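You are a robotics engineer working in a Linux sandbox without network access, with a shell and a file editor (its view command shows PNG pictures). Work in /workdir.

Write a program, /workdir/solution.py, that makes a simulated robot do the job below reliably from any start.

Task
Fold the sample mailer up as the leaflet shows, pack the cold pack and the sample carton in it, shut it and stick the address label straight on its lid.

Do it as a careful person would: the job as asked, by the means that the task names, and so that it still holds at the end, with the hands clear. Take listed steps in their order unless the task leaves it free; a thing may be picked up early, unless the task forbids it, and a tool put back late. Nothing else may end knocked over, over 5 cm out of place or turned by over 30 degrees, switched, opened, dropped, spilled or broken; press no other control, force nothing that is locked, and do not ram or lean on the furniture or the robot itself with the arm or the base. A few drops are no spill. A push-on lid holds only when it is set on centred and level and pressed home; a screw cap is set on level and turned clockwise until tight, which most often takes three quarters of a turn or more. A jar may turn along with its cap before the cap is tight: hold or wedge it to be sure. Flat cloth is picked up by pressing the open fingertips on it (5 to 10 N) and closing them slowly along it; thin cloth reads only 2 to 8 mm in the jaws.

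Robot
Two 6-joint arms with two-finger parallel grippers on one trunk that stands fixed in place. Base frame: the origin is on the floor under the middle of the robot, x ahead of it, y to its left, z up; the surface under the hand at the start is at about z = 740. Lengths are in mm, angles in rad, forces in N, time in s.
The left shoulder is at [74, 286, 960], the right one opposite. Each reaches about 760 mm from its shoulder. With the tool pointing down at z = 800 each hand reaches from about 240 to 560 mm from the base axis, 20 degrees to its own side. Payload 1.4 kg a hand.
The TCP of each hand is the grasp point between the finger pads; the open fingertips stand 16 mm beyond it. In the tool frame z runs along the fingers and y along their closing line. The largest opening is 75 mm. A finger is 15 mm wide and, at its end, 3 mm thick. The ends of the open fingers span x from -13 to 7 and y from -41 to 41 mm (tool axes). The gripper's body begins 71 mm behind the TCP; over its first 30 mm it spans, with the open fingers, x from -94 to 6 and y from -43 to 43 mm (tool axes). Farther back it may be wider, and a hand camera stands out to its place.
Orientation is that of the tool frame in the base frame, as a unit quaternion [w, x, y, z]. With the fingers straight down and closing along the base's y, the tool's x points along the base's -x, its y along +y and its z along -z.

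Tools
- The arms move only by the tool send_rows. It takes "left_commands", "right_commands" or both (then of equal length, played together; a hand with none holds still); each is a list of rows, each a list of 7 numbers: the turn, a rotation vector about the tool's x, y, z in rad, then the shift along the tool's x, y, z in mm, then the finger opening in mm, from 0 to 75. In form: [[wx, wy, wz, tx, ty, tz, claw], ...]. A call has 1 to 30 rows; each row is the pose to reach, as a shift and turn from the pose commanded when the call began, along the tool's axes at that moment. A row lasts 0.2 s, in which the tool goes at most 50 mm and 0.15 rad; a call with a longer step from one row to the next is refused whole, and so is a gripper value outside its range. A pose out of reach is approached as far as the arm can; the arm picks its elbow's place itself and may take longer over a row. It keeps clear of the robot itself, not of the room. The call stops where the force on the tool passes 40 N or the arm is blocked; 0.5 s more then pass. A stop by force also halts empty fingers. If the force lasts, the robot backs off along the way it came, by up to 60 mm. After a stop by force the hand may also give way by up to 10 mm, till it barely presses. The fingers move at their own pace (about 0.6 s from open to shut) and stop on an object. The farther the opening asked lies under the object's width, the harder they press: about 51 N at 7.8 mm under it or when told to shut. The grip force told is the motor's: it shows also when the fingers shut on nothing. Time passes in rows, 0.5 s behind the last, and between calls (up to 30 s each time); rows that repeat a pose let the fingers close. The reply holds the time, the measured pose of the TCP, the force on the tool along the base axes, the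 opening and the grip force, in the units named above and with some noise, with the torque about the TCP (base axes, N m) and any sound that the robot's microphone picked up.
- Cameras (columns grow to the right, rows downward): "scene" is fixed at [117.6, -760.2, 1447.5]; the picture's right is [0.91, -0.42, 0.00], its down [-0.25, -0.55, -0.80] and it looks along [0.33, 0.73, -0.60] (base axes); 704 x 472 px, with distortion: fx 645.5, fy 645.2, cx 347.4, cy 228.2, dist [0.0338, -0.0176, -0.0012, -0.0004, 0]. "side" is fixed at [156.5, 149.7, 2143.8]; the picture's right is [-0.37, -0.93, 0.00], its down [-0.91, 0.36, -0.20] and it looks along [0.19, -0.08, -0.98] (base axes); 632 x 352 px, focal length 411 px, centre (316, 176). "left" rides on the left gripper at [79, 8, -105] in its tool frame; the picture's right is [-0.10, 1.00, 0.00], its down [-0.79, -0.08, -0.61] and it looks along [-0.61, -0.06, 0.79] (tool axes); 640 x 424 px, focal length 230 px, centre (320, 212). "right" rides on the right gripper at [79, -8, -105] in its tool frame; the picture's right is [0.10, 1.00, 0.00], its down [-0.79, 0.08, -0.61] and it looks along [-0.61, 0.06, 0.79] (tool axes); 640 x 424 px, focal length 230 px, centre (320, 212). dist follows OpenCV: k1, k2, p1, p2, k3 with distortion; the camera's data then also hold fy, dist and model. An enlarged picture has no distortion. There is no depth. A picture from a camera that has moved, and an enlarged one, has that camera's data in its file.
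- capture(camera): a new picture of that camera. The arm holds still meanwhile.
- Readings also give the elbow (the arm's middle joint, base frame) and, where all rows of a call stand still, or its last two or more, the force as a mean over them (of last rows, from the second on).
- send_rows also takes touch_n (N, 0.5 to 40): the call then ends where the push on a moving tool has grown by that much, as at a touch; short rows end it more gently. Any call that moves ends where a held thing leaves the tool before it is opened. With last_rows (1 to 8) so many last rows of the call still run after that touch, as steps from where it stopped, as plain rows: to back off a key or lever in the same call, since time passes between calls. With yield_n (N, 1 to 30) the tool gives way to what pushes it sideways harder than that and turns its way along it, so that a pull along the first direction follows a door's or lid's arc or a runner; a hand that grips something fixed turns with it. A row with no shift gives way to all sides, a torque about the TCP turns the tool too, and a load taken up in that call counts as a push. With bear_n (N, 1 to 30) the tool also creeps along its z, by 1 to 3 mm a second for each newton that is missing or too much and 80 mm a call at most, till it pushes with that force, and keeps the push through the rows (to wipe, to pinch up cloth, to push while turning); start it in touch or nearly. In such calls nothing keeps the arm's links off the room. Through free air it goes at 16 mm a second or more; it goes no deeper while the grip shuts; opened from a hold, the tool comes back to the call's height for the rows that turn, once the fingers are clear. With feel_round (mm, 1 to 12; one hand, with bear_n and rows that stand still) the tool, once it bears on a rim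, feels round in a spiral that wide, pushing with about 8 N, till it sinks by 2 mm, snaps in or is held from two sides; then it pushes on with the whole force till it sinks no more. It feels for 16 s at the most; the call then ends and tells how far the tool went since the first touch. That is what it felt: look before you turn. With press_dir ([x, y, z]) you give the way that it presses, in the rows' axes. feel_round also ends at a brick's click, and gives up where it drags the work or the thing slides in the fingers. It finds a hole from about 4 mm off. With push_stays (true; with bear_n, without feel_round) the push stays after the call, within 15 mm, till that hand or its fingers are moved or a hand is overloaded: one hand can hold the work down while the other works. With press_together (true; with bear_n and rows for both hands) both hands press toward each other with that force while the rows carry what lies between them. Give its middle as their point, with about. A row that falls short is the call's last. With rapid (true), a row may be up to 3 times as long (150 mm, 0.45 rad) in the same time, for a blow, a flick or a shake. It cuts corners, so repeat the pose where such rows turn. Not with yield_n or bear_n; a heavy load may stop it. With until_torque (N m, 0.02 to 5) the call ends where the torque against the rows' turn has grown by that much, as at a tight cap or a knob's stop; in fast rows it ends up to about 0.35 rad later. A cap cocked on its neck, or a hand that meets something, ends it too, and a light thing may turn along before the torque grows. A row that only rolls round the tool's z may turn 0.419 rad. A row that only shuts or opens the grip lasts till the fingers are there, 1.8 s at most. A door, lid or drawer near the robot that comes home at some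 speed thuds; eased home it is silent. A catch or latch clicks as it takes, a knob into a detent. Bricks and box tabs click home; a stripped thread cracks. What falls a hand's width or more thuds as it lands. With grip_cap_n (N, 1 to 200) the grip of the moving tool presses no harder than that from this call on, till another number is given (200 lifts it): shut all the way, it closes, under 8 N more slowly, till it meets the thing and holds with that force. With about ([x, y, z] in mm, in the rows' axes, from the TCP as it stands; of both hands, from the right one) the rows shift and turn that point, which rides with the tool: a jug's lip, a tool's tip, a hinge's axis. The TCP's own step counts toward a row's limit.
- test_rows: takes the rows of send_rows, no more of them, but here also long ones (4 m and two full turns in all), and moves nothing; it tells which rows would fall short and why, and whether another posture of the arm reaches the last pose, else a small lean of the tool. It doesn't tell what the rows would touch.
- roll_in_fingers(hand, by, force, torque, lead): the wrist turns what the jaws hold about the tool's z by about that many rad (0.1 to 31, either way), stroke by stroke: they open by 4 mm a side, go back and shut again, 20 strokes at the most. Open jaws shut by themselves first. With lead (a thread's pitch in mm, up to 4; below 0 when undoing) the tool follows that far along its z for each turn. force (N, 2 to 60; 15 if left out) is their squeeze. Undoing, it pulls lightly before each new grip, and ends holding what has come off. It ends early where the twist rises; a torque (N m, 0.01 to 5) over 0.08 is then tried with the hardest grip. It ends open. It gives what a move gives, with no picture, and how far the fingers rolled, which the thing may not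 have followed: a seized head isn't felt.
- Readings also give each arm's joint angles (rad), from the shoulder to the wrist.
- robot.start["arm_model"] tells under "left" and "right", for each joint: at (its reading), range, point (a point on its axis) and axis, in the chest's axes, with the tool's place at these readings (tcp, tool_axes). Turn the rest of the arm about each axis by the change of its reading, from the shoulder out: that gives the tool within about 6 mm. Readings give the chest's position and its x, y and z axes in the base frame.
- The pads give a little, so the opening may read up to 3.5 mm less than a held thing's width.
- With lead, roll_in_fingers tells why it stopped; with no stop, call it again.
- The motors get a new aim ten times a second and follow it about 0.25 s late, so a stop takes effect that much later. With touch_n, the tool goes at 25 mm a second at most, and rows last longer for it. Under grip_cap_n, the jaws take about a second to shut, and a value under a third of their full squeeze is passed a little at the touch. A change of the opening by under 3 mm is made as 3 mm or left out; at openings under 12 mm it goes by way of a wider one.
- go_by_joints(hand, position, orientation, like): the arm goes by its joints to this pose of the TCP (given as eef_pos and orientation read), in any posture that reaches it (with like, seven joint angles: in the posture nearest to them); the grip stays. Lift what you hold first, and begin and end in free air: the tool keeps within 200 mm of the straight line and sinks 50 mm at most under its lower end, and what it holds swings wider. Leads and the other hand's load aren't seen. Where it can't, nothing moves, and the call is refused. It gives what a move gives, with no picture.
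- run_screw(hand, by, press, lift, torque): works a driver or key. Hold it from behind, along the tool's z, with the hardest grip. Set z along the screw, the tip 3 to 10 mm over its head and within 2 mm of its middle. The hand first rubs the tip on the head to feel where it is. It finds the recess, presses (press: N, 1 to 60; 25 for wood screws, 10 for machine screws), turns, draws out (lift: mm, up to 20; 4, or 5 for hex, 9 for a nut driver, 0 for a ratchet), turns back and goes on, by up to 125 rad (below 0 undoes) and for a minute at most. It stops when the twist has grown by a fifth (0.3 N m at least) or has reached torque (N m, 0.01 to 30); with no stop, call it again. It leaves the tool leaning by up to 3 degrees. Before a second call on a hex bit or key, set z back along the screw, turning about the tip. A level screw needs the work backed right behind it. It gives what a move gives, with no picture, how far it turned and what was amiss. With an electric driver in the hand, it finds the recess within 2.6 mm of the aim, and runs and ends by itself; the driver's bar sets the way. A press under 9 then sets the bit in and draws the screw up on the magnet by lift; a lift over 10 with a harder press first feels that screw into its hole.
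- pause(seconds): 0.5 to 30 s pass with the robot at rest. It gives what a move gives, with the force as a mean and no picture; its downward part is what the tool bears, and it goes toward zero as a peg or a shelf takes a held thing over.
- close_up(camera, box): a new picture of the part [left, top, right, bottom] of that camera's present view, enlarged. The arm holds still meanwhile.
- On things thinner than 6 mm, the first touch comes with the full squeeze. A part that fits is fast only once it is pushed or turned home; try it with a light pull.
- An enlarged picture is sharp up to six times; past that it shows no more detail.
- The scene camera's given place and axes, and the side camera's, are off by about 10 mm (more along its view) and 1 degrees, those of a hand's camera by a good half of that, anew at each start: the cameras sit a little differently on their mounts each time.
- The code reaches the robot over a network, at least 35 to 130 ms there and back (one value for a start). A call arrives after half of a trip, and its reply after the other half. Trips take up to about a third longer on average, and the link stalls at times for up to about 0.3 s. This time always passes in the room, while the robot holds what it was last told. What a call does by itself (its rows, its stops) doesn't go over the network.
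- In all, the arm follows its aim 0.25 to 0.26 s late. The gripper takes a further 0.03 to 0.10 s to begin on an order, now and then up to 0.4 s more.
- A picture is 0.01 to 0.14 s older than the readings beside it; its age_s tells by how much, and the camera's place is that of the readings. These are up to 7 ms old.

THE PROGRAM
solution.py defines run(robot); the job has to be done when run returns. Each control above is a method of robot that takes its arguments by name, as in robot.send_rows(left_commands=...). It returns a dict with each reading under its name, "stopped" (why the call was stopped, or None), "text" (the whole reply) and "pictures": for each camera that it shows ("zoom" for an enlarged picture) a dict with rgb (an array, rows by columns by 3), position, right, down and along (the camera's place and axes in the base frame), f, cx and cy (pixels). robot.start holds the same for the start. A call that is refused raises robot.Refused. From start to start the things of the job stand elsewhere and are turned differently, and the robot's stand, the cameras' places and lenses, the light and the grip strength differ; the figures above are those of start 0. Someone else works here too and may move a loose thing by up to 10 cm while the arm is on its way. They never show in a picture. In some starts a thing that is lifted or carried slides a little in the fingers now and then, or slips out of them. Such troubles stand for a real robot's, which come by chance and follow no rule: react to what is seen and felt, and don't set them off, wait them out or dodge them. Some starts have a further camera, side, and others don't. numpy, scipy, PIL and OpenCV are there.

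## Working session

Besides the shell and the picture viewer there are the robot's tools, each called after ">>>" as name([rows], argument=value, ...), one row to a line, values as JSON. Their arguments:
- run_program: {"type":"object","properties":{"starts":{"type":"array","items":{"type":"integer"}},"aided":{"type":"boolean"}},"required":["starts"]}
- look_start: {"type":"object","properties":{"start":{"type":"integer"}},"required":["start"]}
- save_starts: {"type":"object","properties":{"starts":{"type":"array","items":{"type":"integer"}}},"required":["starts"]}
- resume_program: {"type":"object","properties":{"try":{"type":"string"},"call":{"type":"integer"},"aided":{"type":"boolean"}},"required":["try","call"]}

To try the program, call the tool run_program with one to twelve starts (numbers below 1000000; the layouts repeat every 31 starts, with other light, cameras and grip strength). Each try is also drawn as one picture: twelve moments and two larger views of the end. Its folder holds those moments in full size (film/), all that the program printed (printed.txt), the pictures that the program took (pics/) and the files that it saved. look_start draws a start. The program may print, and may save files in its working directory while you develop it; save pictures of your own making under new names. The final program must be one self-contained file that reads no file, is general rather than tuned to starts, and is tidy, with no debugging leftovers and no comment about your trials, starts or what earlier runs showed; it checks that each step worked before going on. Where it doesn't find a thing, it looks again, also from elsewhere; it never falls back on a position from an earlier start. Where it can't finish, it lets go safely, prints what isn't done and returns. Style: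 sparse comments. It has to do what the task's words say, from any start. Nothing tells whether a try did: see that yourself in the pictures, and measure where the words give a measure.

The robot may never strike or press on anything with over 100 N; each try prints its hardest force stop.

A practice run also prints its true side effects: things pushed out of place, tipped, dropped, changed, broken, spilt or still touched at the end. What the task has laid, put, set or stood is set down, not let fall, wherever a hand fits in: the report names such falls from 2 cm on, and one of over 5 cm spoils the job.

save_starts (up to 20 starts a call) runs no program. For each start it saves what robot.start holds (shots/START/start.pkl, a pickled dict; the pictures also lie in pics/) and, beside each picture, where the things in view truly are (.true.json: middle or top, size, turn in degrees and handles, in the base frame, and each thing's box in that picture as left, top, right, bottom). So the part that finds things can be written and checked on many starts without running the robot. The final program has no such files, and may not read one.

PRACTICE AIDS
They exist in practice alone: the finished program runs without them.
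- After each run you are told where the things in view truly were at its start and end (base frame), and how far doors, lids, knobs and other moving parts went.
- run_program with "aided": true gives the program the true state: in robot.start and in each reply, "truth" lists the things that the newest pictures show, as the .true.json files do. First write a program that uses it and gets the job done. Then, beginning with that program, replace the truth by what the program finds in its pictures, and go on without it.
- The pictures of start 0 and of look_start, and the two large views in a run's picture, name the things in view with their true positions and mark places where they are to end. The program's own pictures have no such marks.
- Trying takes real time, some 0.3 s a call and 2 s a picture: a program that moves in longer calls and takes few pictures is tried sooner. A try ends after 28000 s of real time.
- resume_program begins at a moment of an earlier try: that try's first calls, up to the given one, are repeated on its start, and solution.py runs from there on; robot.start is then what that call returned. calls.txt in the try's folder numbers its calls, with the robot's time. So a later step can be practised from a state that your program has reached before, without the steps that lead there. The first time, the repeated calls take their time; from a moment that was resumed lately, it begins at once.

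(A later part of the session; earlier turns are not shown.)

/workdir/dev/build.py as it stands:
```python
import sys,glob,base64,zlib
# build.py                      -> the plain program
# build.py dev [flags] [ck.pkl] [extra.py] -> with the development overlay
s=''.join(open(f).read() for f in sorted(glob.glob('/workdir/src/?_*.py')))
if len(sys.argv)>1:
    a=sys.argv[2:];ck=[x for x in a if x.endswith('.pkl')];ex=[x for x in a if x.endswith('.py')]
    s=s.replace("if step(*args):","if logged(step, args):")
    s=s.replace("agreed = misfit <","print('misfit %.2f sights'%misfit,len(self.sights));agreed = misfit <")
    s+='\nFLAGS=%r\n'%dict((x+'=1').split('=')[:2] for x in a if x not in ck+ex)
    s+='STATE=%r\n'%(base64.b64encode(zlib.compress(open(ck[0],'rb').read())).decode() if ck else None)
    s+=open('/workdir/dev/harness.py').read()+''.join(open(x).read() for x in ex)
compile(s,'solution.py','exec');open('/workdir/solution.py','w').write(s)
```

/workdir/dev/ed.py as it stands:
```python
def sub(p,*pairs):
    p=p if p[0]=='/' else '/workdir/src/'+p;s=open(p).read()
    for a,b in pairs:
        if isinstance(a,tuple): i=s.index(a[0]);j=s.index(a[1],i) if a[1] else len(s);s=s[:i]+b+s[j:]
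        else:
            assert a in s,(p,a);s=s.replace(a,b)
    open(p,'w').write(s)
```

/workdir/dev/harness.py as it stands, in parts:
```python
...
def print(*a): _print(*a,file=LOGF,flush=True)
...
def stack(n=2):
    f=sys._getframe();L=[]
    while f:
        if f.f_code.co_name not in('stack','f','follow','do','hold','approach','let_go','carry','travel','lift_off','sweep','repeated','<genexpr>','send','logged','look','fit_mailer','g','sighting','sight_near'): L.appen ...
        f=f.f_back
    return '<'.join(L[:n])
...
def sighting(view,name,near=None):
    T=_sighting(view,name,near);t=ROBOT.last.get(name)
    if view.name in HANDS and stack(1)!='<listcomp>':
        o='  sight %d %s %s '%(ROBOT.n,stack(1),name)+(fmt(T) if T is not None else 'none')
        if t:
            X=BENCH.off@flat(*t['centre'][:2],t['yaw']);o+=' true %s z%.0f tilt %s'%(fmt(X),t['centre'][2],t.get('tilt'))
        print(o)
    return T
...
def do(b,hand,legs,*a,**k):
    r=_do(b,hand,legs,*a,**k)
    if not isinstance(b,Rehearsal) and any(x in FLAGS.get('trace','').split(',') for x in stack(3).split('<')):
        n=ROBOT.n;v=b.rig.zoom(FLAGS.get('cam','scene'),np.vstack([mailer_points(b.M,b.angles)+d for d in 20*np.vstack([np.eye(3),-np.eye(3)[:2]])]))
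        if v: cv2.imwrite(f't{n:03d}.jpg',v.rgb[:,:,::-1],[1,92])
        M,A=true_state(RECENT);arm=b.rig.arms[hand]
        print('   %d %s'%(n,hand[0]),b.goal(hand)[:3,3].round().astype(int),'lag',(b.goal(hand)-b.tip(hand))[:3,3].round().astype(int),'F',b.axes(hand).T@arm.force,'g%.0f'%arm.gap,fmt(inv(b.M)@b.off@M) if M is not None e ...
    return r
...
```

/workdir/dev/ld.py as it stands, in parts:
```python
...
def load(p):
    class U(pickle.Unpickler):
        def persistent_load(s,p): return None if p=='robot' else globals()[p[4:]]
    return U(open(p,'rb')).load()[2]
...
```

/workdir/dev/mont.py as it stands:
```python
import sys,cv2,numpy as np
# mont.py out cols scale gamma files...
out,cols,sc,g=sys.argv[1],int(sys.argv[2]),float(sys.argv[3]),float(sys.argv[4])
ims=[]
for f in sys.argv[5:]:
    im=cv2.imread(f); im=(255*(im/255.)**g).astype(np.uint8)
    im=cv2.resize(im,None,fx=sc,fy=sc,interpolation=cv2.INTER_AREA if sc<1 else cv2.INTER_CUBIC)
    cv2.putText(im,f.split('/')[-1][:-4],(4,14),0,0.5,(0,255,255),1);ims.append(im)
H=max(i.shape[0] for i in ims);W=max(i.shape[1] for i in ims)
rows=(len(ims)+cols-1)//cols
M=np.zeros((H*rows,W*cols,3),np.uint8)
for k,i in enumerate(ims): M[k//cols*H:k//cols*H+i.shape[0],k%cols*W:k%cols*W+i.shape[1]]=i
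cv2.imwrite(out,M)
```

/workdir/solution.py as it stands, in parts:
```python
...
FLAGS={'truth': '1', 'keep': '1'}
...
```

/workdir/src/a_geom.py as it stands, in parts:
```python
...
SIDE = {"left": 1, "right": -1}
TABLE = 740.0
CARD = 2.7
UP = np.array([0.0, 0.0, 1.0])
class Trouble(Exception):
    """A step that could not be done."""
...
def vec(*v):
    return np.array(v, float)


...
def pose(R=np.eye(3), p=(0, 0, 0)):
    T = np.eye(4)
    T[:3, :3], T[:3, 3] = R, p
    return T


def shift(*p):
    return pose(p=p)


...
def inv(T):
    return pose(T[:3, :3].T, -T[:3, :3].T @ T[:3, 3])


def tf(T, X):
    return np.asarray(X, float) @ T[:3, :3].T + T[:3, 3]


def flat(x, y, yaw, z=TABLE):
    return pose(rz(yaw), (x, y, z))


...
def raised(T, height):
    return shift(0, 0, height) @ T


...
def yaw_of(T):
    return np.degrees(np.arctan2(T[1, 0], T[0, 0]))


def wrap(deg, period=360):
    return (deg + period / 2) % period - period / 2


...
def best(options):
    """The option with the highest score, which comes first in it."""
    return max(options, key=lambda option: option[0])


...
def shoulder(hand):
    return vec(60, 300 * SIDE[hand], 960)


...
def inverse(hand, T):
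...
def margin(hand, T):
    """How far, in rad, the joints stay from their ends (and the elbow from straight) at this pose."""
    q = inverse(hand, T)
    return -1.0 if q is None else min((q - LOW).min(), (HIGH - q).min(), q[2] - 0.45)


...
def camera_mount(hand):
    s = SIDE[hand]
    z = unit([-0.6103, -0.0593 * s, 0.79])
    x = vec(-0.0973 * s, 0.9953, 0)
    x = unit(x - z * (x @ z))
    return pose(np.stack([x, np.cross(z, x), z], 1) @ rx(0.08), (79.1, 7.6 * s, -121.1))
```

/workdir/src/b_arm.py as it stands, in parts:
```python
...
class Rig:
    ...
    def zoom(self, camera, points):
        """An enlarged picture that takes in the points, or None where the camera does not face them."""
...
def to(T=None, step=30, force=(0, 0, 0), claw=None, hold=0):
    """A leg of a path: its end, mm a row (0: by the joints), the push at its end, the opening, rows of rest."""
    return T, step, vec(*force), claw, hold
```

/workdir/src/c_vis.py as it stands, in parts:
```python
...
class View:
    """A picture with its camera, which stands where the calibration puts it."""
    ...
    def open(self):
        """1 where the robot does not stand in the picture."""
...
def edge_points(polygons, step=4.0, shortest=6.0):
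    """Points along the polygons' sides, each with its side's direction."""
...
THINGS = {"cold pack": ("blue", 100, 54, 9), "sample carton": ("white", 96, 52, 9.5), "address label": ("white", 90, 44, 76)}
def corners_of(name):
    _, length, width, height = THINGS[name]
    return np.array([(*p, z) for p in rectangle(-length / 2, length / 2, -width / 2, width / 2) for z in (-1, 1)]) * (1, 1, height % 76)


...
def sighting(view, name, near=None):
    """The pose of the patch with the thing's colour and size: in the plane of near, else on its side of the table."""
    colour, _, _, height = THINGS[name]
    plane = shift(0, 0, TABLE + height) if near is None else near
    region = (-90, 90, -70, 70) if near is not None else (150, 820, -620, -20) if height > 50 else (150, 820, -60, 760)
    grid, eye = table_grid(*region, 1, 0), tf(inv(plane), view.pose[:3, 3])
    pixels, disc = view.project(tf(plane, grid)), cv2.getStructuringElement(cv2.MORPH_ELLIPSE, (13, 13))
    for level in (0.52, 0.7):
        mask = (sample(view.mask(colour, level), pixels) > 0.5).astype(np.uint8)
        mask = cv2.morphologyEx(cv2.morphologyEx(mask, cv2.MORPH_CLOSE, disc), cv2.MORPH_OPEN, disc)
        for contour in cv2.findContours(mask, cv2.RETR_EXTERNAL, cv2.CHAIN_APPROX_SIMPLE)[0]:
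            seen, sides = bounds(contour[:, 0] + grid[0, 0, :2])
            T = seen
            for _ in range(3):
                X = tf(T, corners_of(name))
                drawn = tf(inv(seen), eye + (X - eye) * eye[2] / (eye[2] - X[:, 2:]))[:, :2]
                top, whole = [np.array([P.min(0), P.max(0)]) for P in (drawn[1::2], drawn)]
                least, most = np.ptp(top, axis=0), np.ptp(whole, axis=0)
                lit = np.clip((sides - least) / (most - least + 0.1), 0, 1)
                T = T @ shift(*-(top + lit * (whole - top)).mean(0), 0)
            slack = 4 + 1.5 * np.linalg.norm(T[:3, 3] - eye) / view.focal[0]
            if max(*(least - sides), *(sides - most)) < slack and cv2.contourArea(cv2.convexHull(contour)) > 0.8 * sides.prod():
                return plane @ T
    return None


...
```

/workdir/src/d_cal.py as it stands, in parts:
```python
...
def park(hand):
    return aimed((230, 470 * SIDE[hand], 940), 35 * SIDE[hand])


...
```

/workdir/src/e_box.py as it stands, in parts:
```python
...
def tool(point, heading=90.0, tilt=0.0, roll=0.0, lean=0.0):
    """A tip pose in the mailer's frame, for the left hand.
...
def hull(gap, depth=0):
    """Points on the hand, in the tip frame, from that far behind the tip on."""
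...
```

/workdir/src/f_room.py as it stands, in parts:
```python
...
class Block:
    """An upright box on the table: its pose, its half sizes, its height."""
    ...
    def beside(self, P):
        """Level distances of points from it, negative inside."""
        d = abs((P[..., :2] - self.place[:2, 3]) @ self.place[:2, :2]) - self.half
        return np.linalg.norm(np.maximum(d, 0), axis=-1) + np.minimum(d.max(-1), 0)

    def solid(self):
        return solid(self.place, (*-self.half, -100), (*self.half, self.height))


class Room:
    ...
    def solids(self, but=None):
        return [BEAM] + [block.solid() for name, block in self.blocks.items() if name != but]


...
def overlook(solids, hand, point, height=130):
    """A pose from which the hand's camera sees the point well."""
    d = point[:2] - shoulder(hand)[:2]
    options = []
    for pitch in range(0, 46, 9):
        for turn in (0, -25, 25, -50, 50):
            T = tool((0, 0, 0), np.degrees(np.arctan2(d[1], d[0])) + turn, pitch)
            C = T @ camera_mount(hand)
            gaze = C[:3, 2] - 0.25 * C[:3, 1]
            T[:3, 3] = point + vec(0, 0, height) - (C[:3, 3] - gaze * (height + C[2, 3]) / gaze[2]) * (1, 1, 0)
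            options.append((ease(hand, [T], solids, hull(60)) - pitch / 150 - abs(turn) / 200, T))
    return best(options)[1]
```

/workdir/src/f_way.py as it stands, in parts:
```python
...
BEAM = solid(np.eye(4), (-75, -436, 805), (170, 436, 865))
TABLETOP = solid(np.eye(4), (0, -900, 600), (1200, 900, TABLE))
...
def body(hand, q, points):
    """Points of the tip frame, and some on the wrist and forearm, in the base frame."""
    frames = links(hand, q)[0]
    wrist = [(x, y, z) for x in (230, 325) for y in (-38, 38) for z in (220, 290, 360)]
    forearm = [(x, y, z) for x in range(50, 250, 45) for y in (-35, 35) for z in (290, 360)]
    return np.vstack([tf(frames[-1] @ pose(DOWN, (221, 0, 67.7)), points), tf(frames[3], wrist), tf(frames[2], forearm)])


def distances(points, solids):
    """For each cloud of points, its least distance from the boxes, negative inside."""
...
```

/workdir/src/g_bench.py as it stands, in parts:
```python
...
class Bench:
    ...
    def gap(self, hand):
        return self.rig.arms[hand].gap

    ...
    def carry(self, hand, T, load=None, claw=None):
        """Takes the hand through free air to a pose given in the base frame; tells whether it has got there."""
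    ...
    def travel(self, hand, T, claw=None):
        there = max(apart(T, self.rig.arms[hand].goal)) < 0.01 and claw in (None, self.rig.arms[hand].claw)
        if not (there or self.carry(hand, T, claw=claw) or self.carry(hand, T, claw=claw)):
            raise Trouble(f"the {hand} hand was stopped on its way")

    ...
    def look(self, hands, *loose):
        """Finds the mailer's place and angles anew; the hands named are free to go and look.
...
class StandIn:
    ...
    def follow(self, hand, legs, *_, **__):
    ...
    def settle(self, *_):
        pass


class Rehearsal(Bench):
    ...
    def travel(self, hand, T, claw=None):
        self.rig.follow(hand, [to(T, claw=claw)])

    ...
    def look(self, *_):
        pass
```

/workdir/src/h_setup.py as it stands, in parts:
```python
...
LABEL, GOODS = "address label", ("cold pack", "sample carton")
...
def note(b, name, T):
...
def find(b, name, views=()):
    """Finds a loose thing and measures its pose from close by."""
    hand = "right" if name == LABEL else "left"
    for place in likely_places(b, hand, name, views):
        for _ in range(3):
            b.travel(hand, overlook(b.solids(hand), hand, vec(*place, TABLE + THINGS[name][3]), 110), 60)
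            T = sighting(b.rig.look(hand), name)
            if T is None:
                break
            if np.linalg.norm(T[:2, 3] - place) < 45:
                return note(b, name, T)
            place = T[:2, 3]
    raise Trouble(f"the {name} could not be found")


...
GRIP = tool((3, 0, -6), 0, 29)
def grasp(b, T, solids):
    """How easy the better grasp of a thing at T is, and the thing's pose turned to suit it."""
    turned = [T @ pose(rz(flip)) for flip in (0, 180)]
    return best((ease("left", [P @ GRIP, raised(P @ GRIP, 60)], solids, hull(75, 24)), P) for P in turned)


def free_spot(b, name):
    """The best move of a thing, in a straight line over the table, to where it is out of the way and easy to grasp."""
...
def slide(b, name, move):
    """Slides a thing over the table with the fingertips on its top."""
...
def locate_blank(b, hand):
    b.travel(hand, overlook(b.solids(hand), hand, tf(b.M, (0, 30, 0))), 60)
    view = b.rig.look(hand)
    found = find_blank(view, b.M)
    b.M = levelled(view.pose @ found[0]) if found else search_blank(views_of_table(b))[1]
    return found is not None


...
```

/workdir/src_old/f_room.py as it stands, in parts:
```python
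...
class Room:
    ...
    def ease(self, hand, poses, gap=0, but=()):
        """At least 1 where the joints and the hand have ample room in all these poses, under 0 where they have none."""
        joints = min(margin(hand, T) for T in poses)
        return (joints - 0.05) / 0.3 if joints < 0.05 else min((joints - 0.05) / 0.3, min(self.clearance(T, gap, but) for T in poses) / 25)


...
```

View /workdir/tmp/m.png

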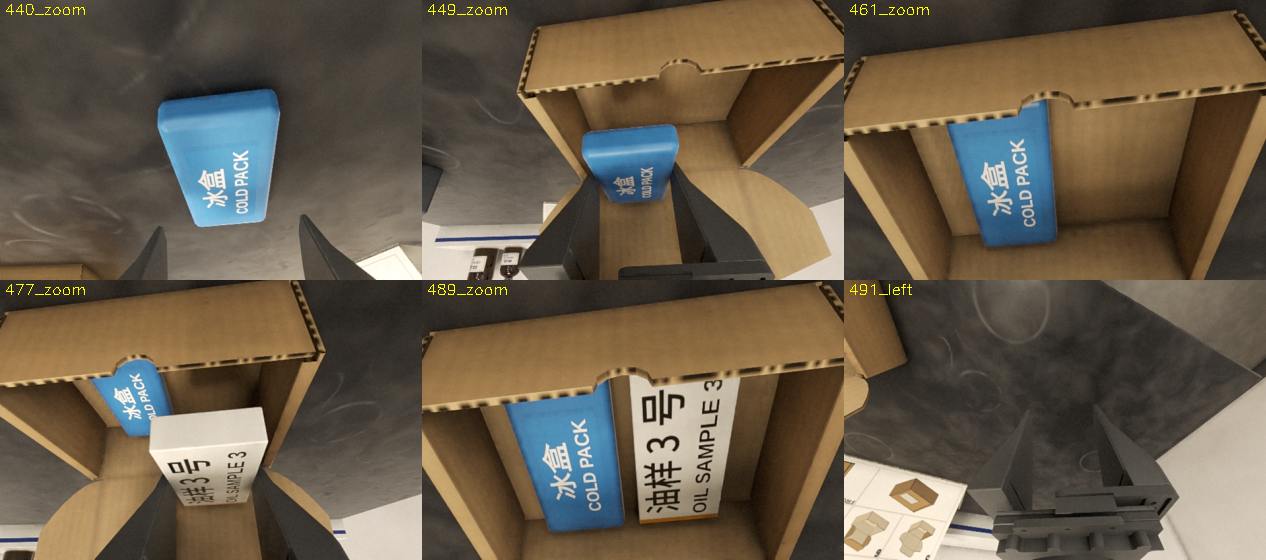

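```bash
cd /workdir; cat dev/ed.py; cat > src/j_pack.py <<'EOF'


# ---------------------------------------------------------------- packing

def sight_near(b, camera, name, near):
    view = b.rig.zoom(camera, tf(near, 1.9 * corners_of(name)))
    return view and sighting(view, name, near)


def holds(b, name):
    return abs(b.gap("left") - THINGS[name][2] + 1) < 5


def pick(b, name):
    """Takes a thing by its long sides; tells whether that has worked."""
    find(b, name)
    easy, T = grasp(b, b.things[name], b.solids("left", name))
    if easy < 0:
        slide(b, name, free_spot(b, name))
        return False
    b.travel("left", raised(T @ GRIP, 40), 75)
    b.rig.settle("left")
    seen = sight_near(b, "left", name, T)
    if seen is None or np.linalg.norm((seen - T)[:3, 3]) > 15:
        return False
    T = T @ flat(*(inv(T) @ seen)[:2, 3], wrap(yaw_of(inv(T) @ seen), 180), 0)
    b.rig.follow("left", [to(T @ GRIP, 8, hold=1)], free=True)
    b.rig.settle("left")
    b.rig.follow("left", [to(claw=0, hold=7)], grip_cap_n=8)
    if holds(b, name):
        b.rig.follow("left", [to(raised(T @ GRIP, 12), 6)], free=True)
        del b.room.blocks[name]
        return True
    b.rig.follow("left", [to(claw=75, hold=3), to(raised(T @ GRIP, 50), 12)])
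    return False


def berth(name, packed):
    """Where in the mailer a thing is to lie: along its depth, beside what is in it or else on top of that."""
    _, length, width, height = THINGS[name]
    for x in (30, -33, -42, 42):
        place = flat(x, 2, 90, CARD + height)
        if Block(place, (length / 2, width / 2), 0).beside(packed).min(initial=99) > 6:
            return place
    return flat(np.clip(packed[:, 0].mean(), -30, 30), 2, 90, packed[:, 2].max() + height)


def lying_inside(b, name, place):
    """Points round the thing's top, in the mailer's frame, if it lies in there as low as the place; else None."""
    b.look(["left"])
    b.travel("left", b.M @ tool((9, -25, 135), 0), 75)
    seen = sight_near(b, "left", name, b.M @ shift(0, 0, place[2, 3]))
    if seen is None:
        return None
    note(b, name, seen)
    del b.room.blocks[name]
    top = corners_of(name)[1::2]
    rim = tf(inv(b.M) @ seen, edge_points([top])[0])
    return rim if abs(rim[:, 0]).max() < 83 and abs(rim[:, 1]).max() < 63 else None


def pack(b, name, packed):
    """Lays a thing in the mailer, against the back wall; gives the points round its top."""
    place = berth(name, packed)

    def over(y, z):
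        return shift(0, y, z) @ place @ GRIP

    for _ in range(5):
        if not pick(b, name):
            continue
        if b.carry("left", b.M @ shift(0, -4, 96 - place[2, 3]) @ place @ GRIP, tf(inv(GRIP), corners_of(name))) and holds(b, name):
            if b.do("left", [to(over(0, 24), 10)], free=True):
                b.rig.settle("left")
                b.do("left", [to(over(0, 0), 4), to(force=-3 * UP), to(over(5, 0), 3, -2 * UP, hold=1), to()])
            b.do("left", [to(claw=THINGS[name][2] + 5, hold=3), to(over(2, 34), 8), to(over(-12, 94), 20)], grip_cap_n=200)
        rim = lying_inside(b, name, place)
        if rim is not None:
            return rim
    raise Trouble(f"the {name} could not be packed")


def pack_goods(b):
    packed = np.zeros((0, 3))
    for name in GOODS:
        packed = np.vstack([packed, pack(b, name, packed)])
EOF
python - <<'EOF'
import sys; sys.path.insert(0,'dev')
from ed import sub
sub('src/f_room.py',('''    """A pose from which the hand's camera sees the point well."""''','''    """How easy the best pose is from which the hand's camera sees the point well, and that pose."""'''),
 ('''            options.append((ease(hand, [T], solids, hull(60)) - pitch / 150 - abs(turn) / 200, T))
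    return best(options)[1]''','''            easy = ease(hand, [T], solids, hull(60))
            options.append((easy - pitch / 150 - abs(turn) / 200, easy, T))
    return best(options)[1:]'''))
sub('src/h_setup.py',('''            b.travel(hand, overlook(b.solids(hand), hand, vec(*place, TABLE + THINGS[name][3]), 110), 60)
            T = sighting''','''            easy, above = overlook(b.solids(hand), hand, vec(*place, TABLE + THINGS[name][3]), 110)
            if easy < 0:
                break
            b.travel(hand, above, 60)
            T = sighting'''),
 ("overlook(b.solids(hand), hand, tf(b.M, (0, 30, 0))), 60)","overlook(b.solids(hand), hand, tf(b.M, (0, 30, 0)))[1], 60)"))
sub('dev/harness.py',("any(x in FLAGS.get('trace','').split(',') for x in stack(3).split('<'))","any(x and x in FLAGS.get('trace','').split(',') for x in stack(3).split('<'))"))
EOF
grep -n "overlook" src/*.py; cat src/d_cal.py
```

```text
def sub(p,*pairs):
    p=p if p[0]=='/' else '/workdir/src/'+p;s=open(p).read()
    for a,b in pairs:
        if isinstance(a,tuple): i=s.index(a[0]);j=s.index(a[1],i) if a[1] else len(s);s=s[:i]+b+s[j:]
        else:
            assert a in s,(p,a);s=s.replace(a,b)
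    open(p,'w').write(s)
src/f_room.py:128:def overlook(solids, hand, point, height=130):
src/h_setup.py:63:            b.travel(hand, overlook(b.solids(hand), hand, vec(*place, TABLE + THINGS[name][3]), 110), 60)
src/h_setup.py:183:    b.travel(hand, overlook(b.solids(hand), hand, tf(b.M, (0, 30, 0))), 60)


# ---------------------------------------------------------------- calibration

def aimed(point, yaw=0.0, pitch=0.0, lean=0.0):
    """A tip pose: fingers down, leant outward by pitch and leftward by lean, then turned by yaw."""
    return pose(rz(yaw) @ ry(-pitch) @ rx(lean) @ DOWN, point)


def park(hand):
    return aimed((230, 470 * SIDE[hand], 940), 35 * SIDE[hand])


ARM_SPREAD = [0.012] * 3 + [0.025] * 3 + [0.008] * 3 + [4] * 3 + [0.005] * 3 + [4] * 3
CAMERA_SPREAD = [0.015] * 3 + [15] * 3


class Survey:
    """Calibrates the arms and all cameras on the flat blank, wherever it has lain."""

    def __init__(self, rig):
        self.rig, self.places, self.sights = rig, [], []
        self.spread = np.concatenate([ARM_SPREAD] * 2 + [CAMERA_SPREAD] * len(rig.mounts))
        self.unknowns = np.zeros(len(self.spread))

    def moved(self, M):
        self.places.append(vec(M[0, 3], M[1, 3], yaw_of(M)))

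    def blank(self):
        return flat(*self.places[-1])

    def add(self, view):
        found = view and find_blank(view, self.blank())
        if found:
            spread = 0.3 * np.linalg.inv(found[1]) + np.diag([0.0012 ** 2] * 3 + [0.4 ** 2] * 3)
            ends = find_finger_ends(view, self.rig.arms[view.name].mount) if view.name in HANDS else None
            view.rgb = None
            self.sights.append((view, len(self.places) - 1, found[0], np.linalg.cholesky(np.linalg.inv(spread)).T, ends))

    def add_fixed(self):
        for name in self.rig.mounts:
            self.add(self.rig.zoom(name, tf(self.blank(), np.c_[1.25 * OUTLINE - (0, 15), 0 * OUTLINE[:, 0]])))

    def apply(self, x):
        self.unknowns, self.places = x[:len(self.spread)], list(x[len(self.spread):].reshape(-1, 3))
        for (hand, arm), u in zip(self.rig.arms.items(), x[:36].reshape(2, 18)):
            arm.offsets, arm.mount = u[:6], camera_mount(hand) @ twist(u[6:12])
            arm.base = shift(*shoulder(hand)) @ twist(u[12:]) @ shift(*-shoulder(hand))
        for name, u in zip(self.rig.mounts, self.unknowns[36:].reshape(-1, 6)):
            told = self.rig.lenses[name].told
            self.rig.mounts[name] = told @ twist(u) @ inv(told)

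    def solve(self):
        """Fits all that is unknown. Where the pictures do not agree, those of the last place are dropped."""
        bent = [FLEX * gravity(v.name, v.q) - LASH * v.sense if v.name in HANDS else None for v, *_ in self.sights]

        def misses(x):
            self.apply(x)
            out = [self.unknowns / self.spread]
            for (view, place, CM, weight, ends), give in zip(self.sights, bent):
                arm = self.rig.arms.get(view.name)
                if arm:
                    camera = arm.base @ forward(view.name, view.q + arm.offsets + give) @ arm.mount
                else:
                    camera = self.rig.mounts[view.name] @ view.told
                E = inv(camera @ CM) @ flat(*self.places[place])
                out.append(weight @ np.r_[cv2.Rodrigues(E[:3, :3])[0].ravel(), E[:3, 3]])
                if ends is not None:
                    out.append((view.pixels(tf(inv(arm.mount), finger_ends(view.gap))) - ends).ravel() / 0.6)
            return np.concatenate(out)

        x = start = np.concatenate([self.unknowns] + self.places)
        nudges = 1e-3 * np.r_[self.spread, np.ones(3 * len(self.places))]
        for tolerance in (100, 30, 10, 5, 3, 3, 3):
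            r = misses(x)
            J = np.stack([(misses(x + nudge) - r) for nudge in np.diag(nudges)], 1)
            w = np.where(np.arange(len(r)) < len(self.spread), 1, 1 / np.sqrt(1 + (r / tolerance) ** 2))
            x = x - nudges * np.linalg.lstsq(J * w[:, None], r * w, rcond=None)[0]
        misfit = np.mean(np.minimum(abs(misses(x)), 10))
        agreed = misfit < 2 and all(sum(view.name == hand for view, *_ in self.sights) >= 4 for hand in HANDS)
        self.apply(x if agreed else start)
        if not agreed:
            self.sights = [sight for sight in self.sights if sight[1] < len(self.places) - 1]
            self.places.pop()
        for arm in self.rig.arms.values():
            arm.goal = arm.true(arm.aim)
        return agreed

    def tour(self, hand, count, solids):
        """Takes pictures of the blank from postures that differ as much as they can."""
        rig, rng = self.rig, np.random.default_rng(len(self.sights))
        centre = tf(self.blank(), (0, 50, 0))
        poses = []
        for _ in range(1500):
            point = centre + vec(rng.uniform(-170, 70), rng.uniform(-150, 150), rng.uniform(70, 150))
            T = aimed(point, rng.uniform(-90, 90) - 35 * SIDE[hand], rng.uniform(-15, 50), rng.uniform(-35, 35))
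            C = T @ camera_mount(hand)
            gaze = unit(C[:3, 2] - 0.25 * C[:3, 1])
            hit = C[:3, 3] + gaze * (TABLE - C[2, 3]) / gaze[2]
            if gaze[2] < -0.65 and np.linalg.norm(hit - centre) < 90 and margin(hand, T) > 0.2:
                if distances(tf(T, hull(60)), solids) > 40:
                    poses.append(T)
        seen = [view.q for view, *_ in self.sights if view.name == hand] or [rig.arms[hand].q]
        for _ in range(min(count, len(poses))):
            T = max(poses, key=lambda T: min(np.linalg.norm(inverse(hand, T) - q) for q in seen))
            way = plan_way(hand, rig.arms[hand].goal, T, solids, 60)
            rig.follow(hand, [to(P, 0, claw=60) for P in way] + [to(hold=1)], free=True)
            seen.append(rig.arms[hand].q)
            self.add(rig.look(hand))Traceback (most recent call last):
  File "<stdin>", line 3, in <module>
  File "/workdir/dev/ed.py", line 2, in sub
    p=p if p[0]=='/' else '/workdir/src/'+p;s=open(p).read()
                                              ~~~~^^^
FileNotFoundError: [Errno 2] No such file or directory: '/workdir/src/src/f_room.py'
```

```bash
cd /workdir; python - <<'EOF'
import sys; sys.path.insert(0,'dev')
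from ed import sub
sub('f_room.py',('''    """A pose from which the hand's camera sees the point well."""''','''    """How easy the best pose is from which the hand's camera sees the point well, and that pose."""'''),
 ('''            options.append((ease(hand, [T], solids, hull(60)) - pitch / 150 - abs(turn) / 200, T))
    return best(options)[1]''','''            easy = ease(hand, [T], solids, hull(60))
            options.append((easy - pitch / 150 - abs(turn) / 200, easy, T))
    return best(options)[1:]'''))
sub('h_setup.py',('''            b.travel(hand, overlook(b.solids(hand), hand, vec(*place, TABLE + THINGS[name][3]), 110), 60)
            T = sighting''','''            easy, above = overlook(b.solids(hand), hand, vec(*place, TABLE + THINGS[name][3]), 110)
            if easy < 0:
                break
            b.travel(hand, above, 60)
            T = sighting'''),
 ("overlook(b.solids(hand), hand, tf(b.M, (0, 30, 0))), 60)","overlook(b.solids(hand), hand, tf(b.M, (0, 30, 0)))[1], 60)"))
sub('/workdir/dev/harness.py',("any(x in FLAGS.get('trace','').split(',') for x in stack(3).split('<'))","any(x and x in FLAGS.get('trace','').split(',') for x in stack(3).split('<'))"))
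EOF
python dev/build.py dev truth keep runs/079_start16/ck_6.pkl trace=shut_lid,fold_flap,release_flap stop=9
```

```text
(no output)
```

>>> resume_program(try="079_start16", call=382, aided=true)

```text
start 16: the program ran to its end; ended at 936 s after 85 calls; force stops 0; side effects: parcel sample on the floor; parcel cold on the floor; parcel back is still touched; parcel right side is still touched; parcel does not stay where it was left; picture: runs/080_start16/film.png
truly, at the start (base frame, mm): sample mailer middle [441.0, 112.0, 741.0], turned -89.0 degrees; cold pack middle [543.0, 429.0, 749.0], turned 109.0 degrees; sample mailer inside top [445.0, 112.0, 743.0], turned -89.0 degrees; sample carton middle [361.0, 412.0, 749.0], turned 177.0 degrees; address label middle [485.0, -301.0, 816.0], turned -54.0 degrees; sample mailer right front ear middle [355.0, -1.0, 741.0], turned to -0.0 degrees (shut 90.0, open 0.0); sample mailer left front ear middle [349.0, 221.0, 741.0], turned to -0.0 degrees (shut 90.0, open 0.0); sample mailer left inner wall middle [437.0, 301.0, 741.0], turned to 0.0 degrees (shut 90.0, open 0.0); sample mailer left wall top middle [437.0, 267.0, 741.0], turned to 0.0 degrees (shut 90.0, open 0.0); sample mailer left outer wall middle [438.0, 232.0, 741.0], turned to -0.0 degrees (shut 90.0, open 0.0); sample mailer front wall middle [351.0, 110.0, 741.0], turned to 0.0 degrees (shut 90.0, open 0.0); sample mailer right wall top middle [445.0, -43.0, 741.0], turned to 0.0 degrees (shut 90.0, open 0.0); sample mailer right outer wall middle [444.0, -8.0, 741.0], turned to -0.0 degrees (shut 90.0, open 0.0); sample mailer right inner wall middle [446.0, -77.0, 741.0], turned to 0.0 degrees (shut 90.0, open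 0.0); sample mailer left back ear middle [528.0, 225.0, 741.0], turned to 0.0 degrees (shut 90.0, open 0.0); sample mailer right back ear middle [533.0, 3.0, 741.0], turned to 0.0 degrees (shut 90.0, open 0.0)
truly, at the end (base frame, mm): sample mailer middle [381.0, 147.0, 804.0], turned -68.0 degrees; cold pack middle [185.0, 447.0, 9.0], turned -126.0 degrees; sample mailer inside top [380.0, 146.0, 808.0], turned -68.0 degrees; sample carton middle [335.0, 247.0, 26.0], turned 34.0 degrees; address label middle [485.0, -301.0, 816.0], turned -54.0 degrees; sample mailer right back ear middle [385.0, 56.0, 833.0], turned to 89.5 degrees (shut 90.0, open 0.0); sample mailer right outer wall middle [384.0, 53.0, 800.0], turned to 89.6 degrees (shut 90.0, open 0.0); sample mailer right lid wing middle [306.0, 7.0, 857.0], turned to 0.4 degrees (shut 90.0, open 0.0); sample mailer right inner wall middle [381.0, 59.0, 801.0], turned to 87.6 degrees (shut 90.0, open 0.0); sample mailer right wall top middle [354.0, 44.0, 801.0], turned to 91.7 degrees (shut 90.0, open 0.0); sample mailer back wall middle [352.0, 133.0, 862.0], turned to 91.1 degrees (shut 90.0, open 0.0); sample mailer right front ear middle [384.0, 58.0, 768.0], turned to 89.5 degrees (shut 90.0, open 0.0); sample mailer lid middle [270.0, 100.0, 861.0], turned to -0.4 degrees (shut 90.0, open 0.0); sample mailer front wall middle [351.0, 137.0, 745.0], turned to 90.1 degrees (shut 90.0, open 0.0); sample mailer tuck flap middle [191.0, 69.0, 860.0], turned to -0.2 degrees (shut 90.0, open 0.0); sample mailer left inner wall middle [321.0, 211.0, 807.0], turned to 88.7 degrees (shut 90.0, open 0.0)
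truly, parts that move: sample mailer right front ear turns from 90 (shut) to 0 (open) degrees: -0 at the start, -0 to 172 on the way, 89.5 at the end; sample mailer left front ear turns from 90 (shut) to 0 (open) degrees: -0 at the start, -0 to 172 on the way, 89.5 at the end; sample mailer left inner wall turns from 90 (shut) to 0 (open) degrees: 0 at the start, 0 to 105.7 on the way, 88.7 at the end; sample mailer left wall top turns from 90 (shut) to 0 (open) degrees: 0 at the start, 0 to 99.7 on the way, 90.7 at the end; sample mailer left outer wall turns from 90 (shut) to 0 (open) degrees: -0 at the start, -6.2 to 90.4 on the way, 89.6 at the end; sample mailer front wall turns from 90 (shut) to 0 (open) degrees: 0 at the start, 0 to 90.1 on the way, 90.1 at the end; sample mailer right wall top turns from 90 (shut) to 0 (open) degrees: 0 at the start, -0.3 to 99.7 on the way, 91.7 at the end; sample mailer right outer wall turns from 90 (shut) to 0 (open) degrees: -0 at the start, -0 to 90.4 on the way, 89.6 at the end

ENDED in 6 packing: Trouble('the sample carton could not be found') calls 467 pics 30 1208s
```

```bash
cd /workdir; cut -c1-200 runs/080_start16/log.txt | head -40; P=runs/080_start16/pics; ls $P/*.png | xargs -n1 basename | tr '\n' ' '
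```

```text
===== 6 packing
  sight 385 find cold pack (543 427 -71.6) true (541 427 108.6) z749 tilt 0
  sight 389 pick cold pack (540 433 -71.6) true (541 427 108.6) z749 tilt 0
  look 404 lying_inside le sc si share 0.77 moved (3.0 1.0 0.5) err (0.4 0.4 -0.1) | FW89 BW89 LFE90 LBE90 LO90 LT91 LI89 | off  0.3s
  sight 406 lying_inside cold pack (385 105 -170.4) true (385 103 -170.4) z752 tilt 0
  sight 408 find sample carton (365 459 2.7) true (366 458 -177.4) z749 tilt 0
  sight 413 pick sample carton (367 459 2.7) true (366 458 -177.4) z749 tilt 0
  look 430 lying_inside le sc si share 0.77 moved (-4.8 -0.8 -1.4) err (0.4 0.4 -0.1) | FW89 BW89 LFE90 LBE90 LO90 LT91 LI89 | off  0.3s
  sight 432 lying_inside sample carton none true (372 163 -171.4) z752 tilt 0
  sight 434 find sample carton none true (372 163 -171.4) z752 tilt 0
  sight 436 find sample carton none true (372 163 -171.4) z752 tilt 0
  sight 438 find sample carton none true (372 163 -171.4) z752 tilt 0
  sight 443 find sample carton none true (372 163 -171.4) z752 tilt 0
  sight 445 find sample carton none true (372 163 -171.4) z752 tilt 0
  sight 447 find sample carton none true (372 163 -171.4) z752 tilt 0
  sight 449 find sample carton none true (372 163 -171.4) z752 tilt 0
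  sight 451 find sample carton none true (372 163 -171.4) z752 tilt 0
  sight 453 find sample carton none true (372 163 -171.4) z752 tilt 0
  sight 455 find sample carton none true (372 163 -171.4) z752 tilt 0
  sight 457 find sample carton none true (372 163 -171.4) z752 tilt 0
  sight 459 find sample carton none true (372 163 -171.4) z752 tilt 0
  sight 461 find sample carton none true (372 163 -171.4) z752 tilt 0
  sight 463 find sample carton none true (195 105 -178.4) z690 tilt 47
  [464] find ['heard: thud, thud, thud'] thud, thud, thud
  sight 465 find sample carton none true (332 247 33.6) z26 tilt 90
  sight 467 find sample carton none true (332 247 33.6) z26 tilt 90
Traceback (most recent call last):
  File "solution.py", line 2467, in run
    print('=====',k,name);step(b)
                          ~~~~^^^
  File "solution.py", line 2086, in pack_goods
    packed = np.vstack([packed, pack(b, name, packed)])
                                ~~~~^^^^^^^^^^^^^^^^^
  File "solution.py", line 2070, in pack
    if not pick(b, name):
           ~~~~^^^^^^^^^
  File "solution.py", line 2016, in pick
    find(b, name)
    ~~~~^^^^^^^^^
  File "solution.py", line 1524, in find
433_zoom.png 436_left.png 440_zoom.png 454_zoom.png 455_zoom.png 456_zoom.png 458_zoom.png 460_left.png 465_zoom.png 481_zoom.png 482_zoom.png 483_zoom.png 485_zoom.png 487_left.png 489_left.png 491_left.png 493_scene.png 494_side.png 496_left.png 498_left.png 500_left.png 502_left.png 504_left.png 506_left.png 508_left.png 510_left.png 512_left.png 514_left.png 516_left.png 518_left.png 520_left.png 
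```

```bash
cd /workdir; P=runs/080_start16/pics; python dev/mont.py tmp/m.png 3 0.66 0.8 $P/485_zoom.png $P/510_left.png $P/512_left.png $P/514_left.png $P/516_left.png $P/493_scene.png
```

```text
(no output)
```

View /workdir/tmp/m.png

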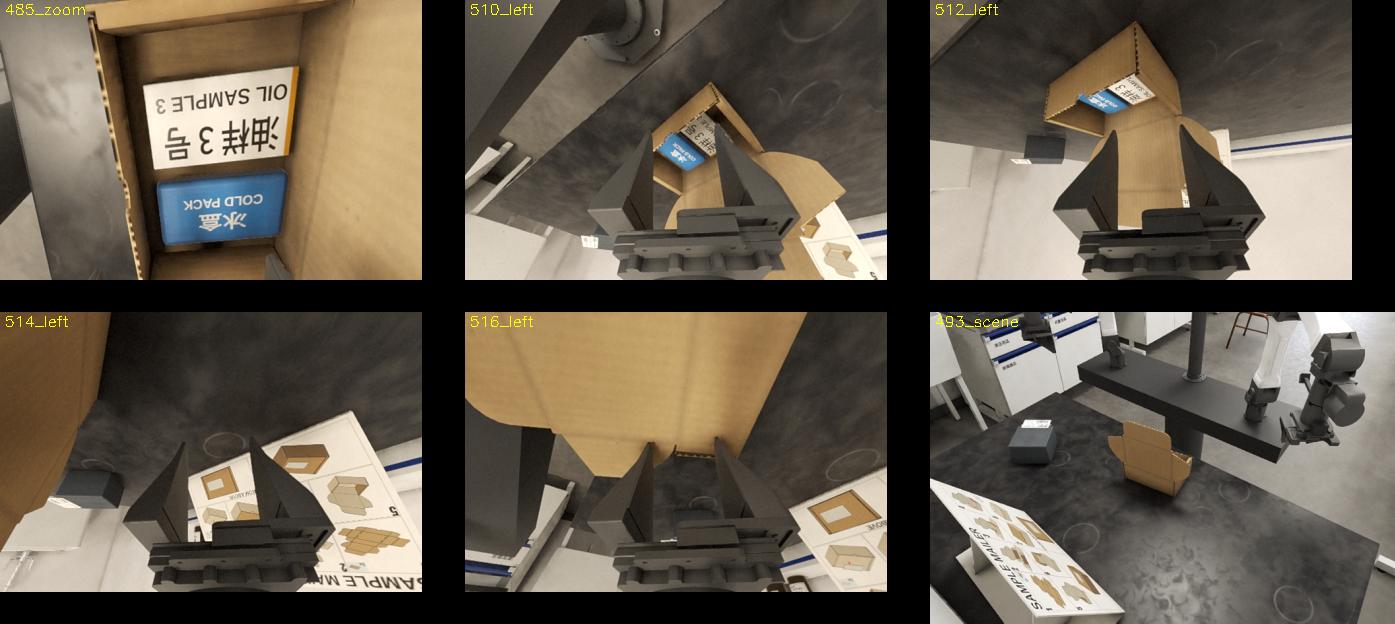

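```bash
cd /workdir; cat dev/ld.py; python - <<'EOF'
import cv2,numpy as np
im=cv2.imread('runs/080_start16/pics/485_zoom.png')[:,:,::-1]
print(im.shape)
for p in [(105,330),(125,250),(200,250),(240,380),(170,330),(60,330),(300,560),(150,445)]: print(p,im[p[0]-2:p[0]+3,p[1]-2:p[1]+3].mean((0,1)).round())
r,g,b=np.moveaxis(cv2.GaussianBlur(im.astype(np.float32),(0,0),.8),-1,0)
card=(r-b>.3*r)&(r>30)&(g>b)&(r>g);least=np.minimum(r,b);print(np.percentile(least,99.7))
m=(least>.52*max(170,np.percentile(least,99.7)))&~card
cv2.imwrite('tmp/m.png',np.hstack([im[:,:,::-1],np.dstack([m*255]*3).astype(np.uint8)]))
EOF
```

```text
import sys,pickle,glob,time;sys.path.insert(0,'/workdir/dev')
from opt import *
def load(p):
    class U(pickle.Unpickler):
        def persistent_load(s,p): return None if p=='robot' else globals()[p[4:]]
    return U(open(p,'rb')).load()[2]
def residuals(b):
    sv=b.survey
    for view,place,CM,w,ends in sv.sights:
        arm=b.rig.arms.get(view.name)
        cam=arm.base@forward(view.name,view.q+arm.offsets+FLEX*gravity(view.name,view.q)-LASH*view.sense)@arm.mount if arm else b.rig.mounts[view.name]@view.told
        E=inv(cam@CM)@flat(*sv.places[place]);r=np.r_[rotvec(E[:3,:3]),E[:3,3]]
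        print(view.name,place,np.degrees(r[:3]),r[3:],'w %.1f'%np.linalg.norm(w@r),None if ends is None else (view.pixels(tf(inv(arm.mount),finger_ends(view.gap)))-ends).ravel())
    print((sv.unknowns/sv.spread))
if __name__=='__main__': residuals(load(sys.argv[1]))
(424, 640, 3)
(105, 330) [69. 49. 27.]
(125, 250) [139. 126. 107.]
(200, 250) [254. 242. 218.]
(240, 380) [163. 147. 125.]
(170, 330) [254. 240. 216.]
(60, 330) [105.  75.  41.]
(300, 560) [198. 164. 107.]
(150, 445) [158.  93.  17.]
219.3389
```

View /workdir/tmp/m.png

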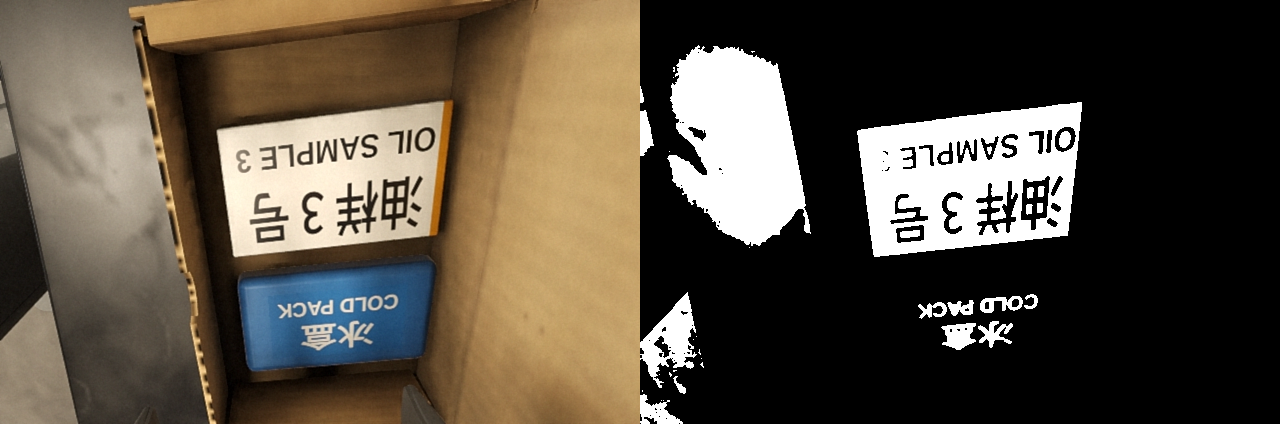

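```bash
cd /workdir; cat dev/opt.py | head -12; cat > dev/t_sight.py <<'EOF'
import sys,json;sys.path.insert(0,'/workdir/dev')
from ld import *
def view_of(b,path,name):
    p=json.load(open(path.replace('.png','.json')));p['rgb']=cv2.imread(path)[:,:,::-1].copy()
    return View(p,name,b.rig)
if __name__=='__main__':
    b=load('runs/079_start16/ck_6.pkl');v=view_of(b,'runs/080_start16/pics/485_zoom.png','left')
    import opt
    ob=opt.bounds
    def bounds(p):
        r=ob(p);print(r[0][:2,3],r[1]);return r
    opt.bounds=bounds
    print(sighting(v,'sample carton',b.M@shift(0,0,12.2)))
EOF
python dev/t_sight.py
```

```text
import glob,itertools,numpy as np
exec(''.join(open(f).read() for f in sorted(glob.glob('/workdir/src/?_*.py'))))
np.set_printoptions(precision=1,suppress=True,linewidth=200)
BALL=np.vstack([np.eye(3),-np.eye(3),[(a,b,c) for a in(-1,1) for b in(-1,1) for c in(-1,1)]]);BALL=BALL/np.linalg.norm(BALL,axis=1)[:,None]
PLACES=((380,0),(405,0),(380,80),(405,80))
def cloud(h,q,claw,depth=45):
    H=hull(claw);pts=links(h,q)[1]
    return np.vstack([tf(forward(h,q),H[H[:,2]<-depth])]+[p+38*BALL for p in(pts[3],pts[4],.7*pts[3]+.3*pts[2])])
def poly_dist(Q,poly):
    A=poly;B=np.roll(poly,-1,0);d=B-A;t=np.clip(((Q[:,None]-A)*d).sum(-1)/(d*d).sum(-1),0,1)
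    dist=np.linalg.norm(Q[:,None]-A-t[...,None]*d,axis=-1).min(1)
    cr=((A[:,1]>Q[:,None,1])!=(B[:,1]>Q[:,None,1]))&(Q[:,None,0]<d[:,0]*(Q[:,None,1]-A[:,1])/(d[:,1]+1e-12)+A[:,0])
[37.5  8.5] [45. 27.]
[-29.5   5.5] [95. 53.]
[37.4  7.3] [43.  25.9]
[-30.    5.5] [95. 52.]
None
```

```bash
cd /workdir; python - <<'EOF'
import sys; sys.path.insert(0,'dev')
from ed import sub
sub('c_vis.py',("if max(*(least - sides), *(sides - most)) < slack","if max(*(least * (0.95, 1) - sides), *(sides - most)) < slack"))
sub('f_room.py',(('def overlook',''),'''def overlook(solids, hand, point, height=130):
    """A pose from which the hand's camera sees the point well, or None where there is no room for one."""
    d = point[:2] - shoulder(hand)[:2]
    options = [(-9, None)]
    for pitch in range(0, 46, 9):
        for turn in (0, -25, 25, -50, 50):
            T = tool((0, 0, 0), np.degrees(np.arctan2(d[1], d[0])) + turn, pitch)
            C = T @ camera_mount(hand)
            gaze = C[:3, 2] - 0.25 * C[:3, 1]
            T[:3, 3] = point + vec(0, 0, height) - (C[:3, 3] - gaze * (height + C[2, 3]) / gaze[2]) * (1, 1, 0)
            if margin(hand, T) > 0.05 and distances(body(hand, inverse(hand, T), hull(60)), solids) > 25:
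                options.append((ease(hand, [T], solids, hull(60)) - pitch / 150 - abs(turn) / 200, T))
    return best(options)[1]
'''))
sub('h_setup.py',('''            easy, above = overlook(b.solids(hand), hand, vec(*place, TABLE + THINGS[name][3]), 110)
            if easy < 0:
''','''            above = overlook(b.solids(hand), hand, vec(*place, TABLE + THINGS[name][3]), 110)
            if above is None:
'''),
 ("    b.travel(hand, overlook(b.solids(hand), hand, tf(b.M, (0, 30, 0)))[1], 60)","    above = overlook(b.solids(hand), hand, tf(b.M, (0, 30, 0)))\n    b.travel(hand, park(hand) if above is None else above, 60)"))
EOF
python dev/t_sight.py | tail -4
cat > dev/t_over.py <<'EOF'
import sys;sys.path.insert(0,'/workdir/dev')
from ld import *
b=load('runs/079_start16/ck_1.pkl')
for h,z,hh in(('left',9,110),('right',76,110)):
    for x in range(240,720,40):
        print(x,''.join('#' if overlook([TABLETOP,BEAM,b.room.blocks['leaflet'].solid()],h,vec(x,y*SIDE[h],TABLE+z),hh) is not None else '.' for y in range(-100,700,40)))
EOF
python dev/t_over.py
```

```text
[[ -1.    0.2   0.  372.1]
 [ -0.2  -1.    0.  163.6]
 [  0.    0.    1.  752.2]
 [  0.    0.    0.    1. ]]
240 ####################
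280 ####################
320 ####################
360 ####################
400 ####################
440 ####################
480 ####################
520 ####################
560 ####################
600 ####################
640 ####################
680 ####################
240 ####################
280 ####################
320 ####################
360 ####################
400 ####################
440 ####################
480 ####################
520 ####################
560 ####################
600 ####################
640 ####################
680 ####################
```

```bash
cd /workdir; python dev/build.py dev truth keep runs/079_start16/ck_6.pkl trace=shut_lid,fold_flap,release_flap stop=9
```

```text
(no output)
```

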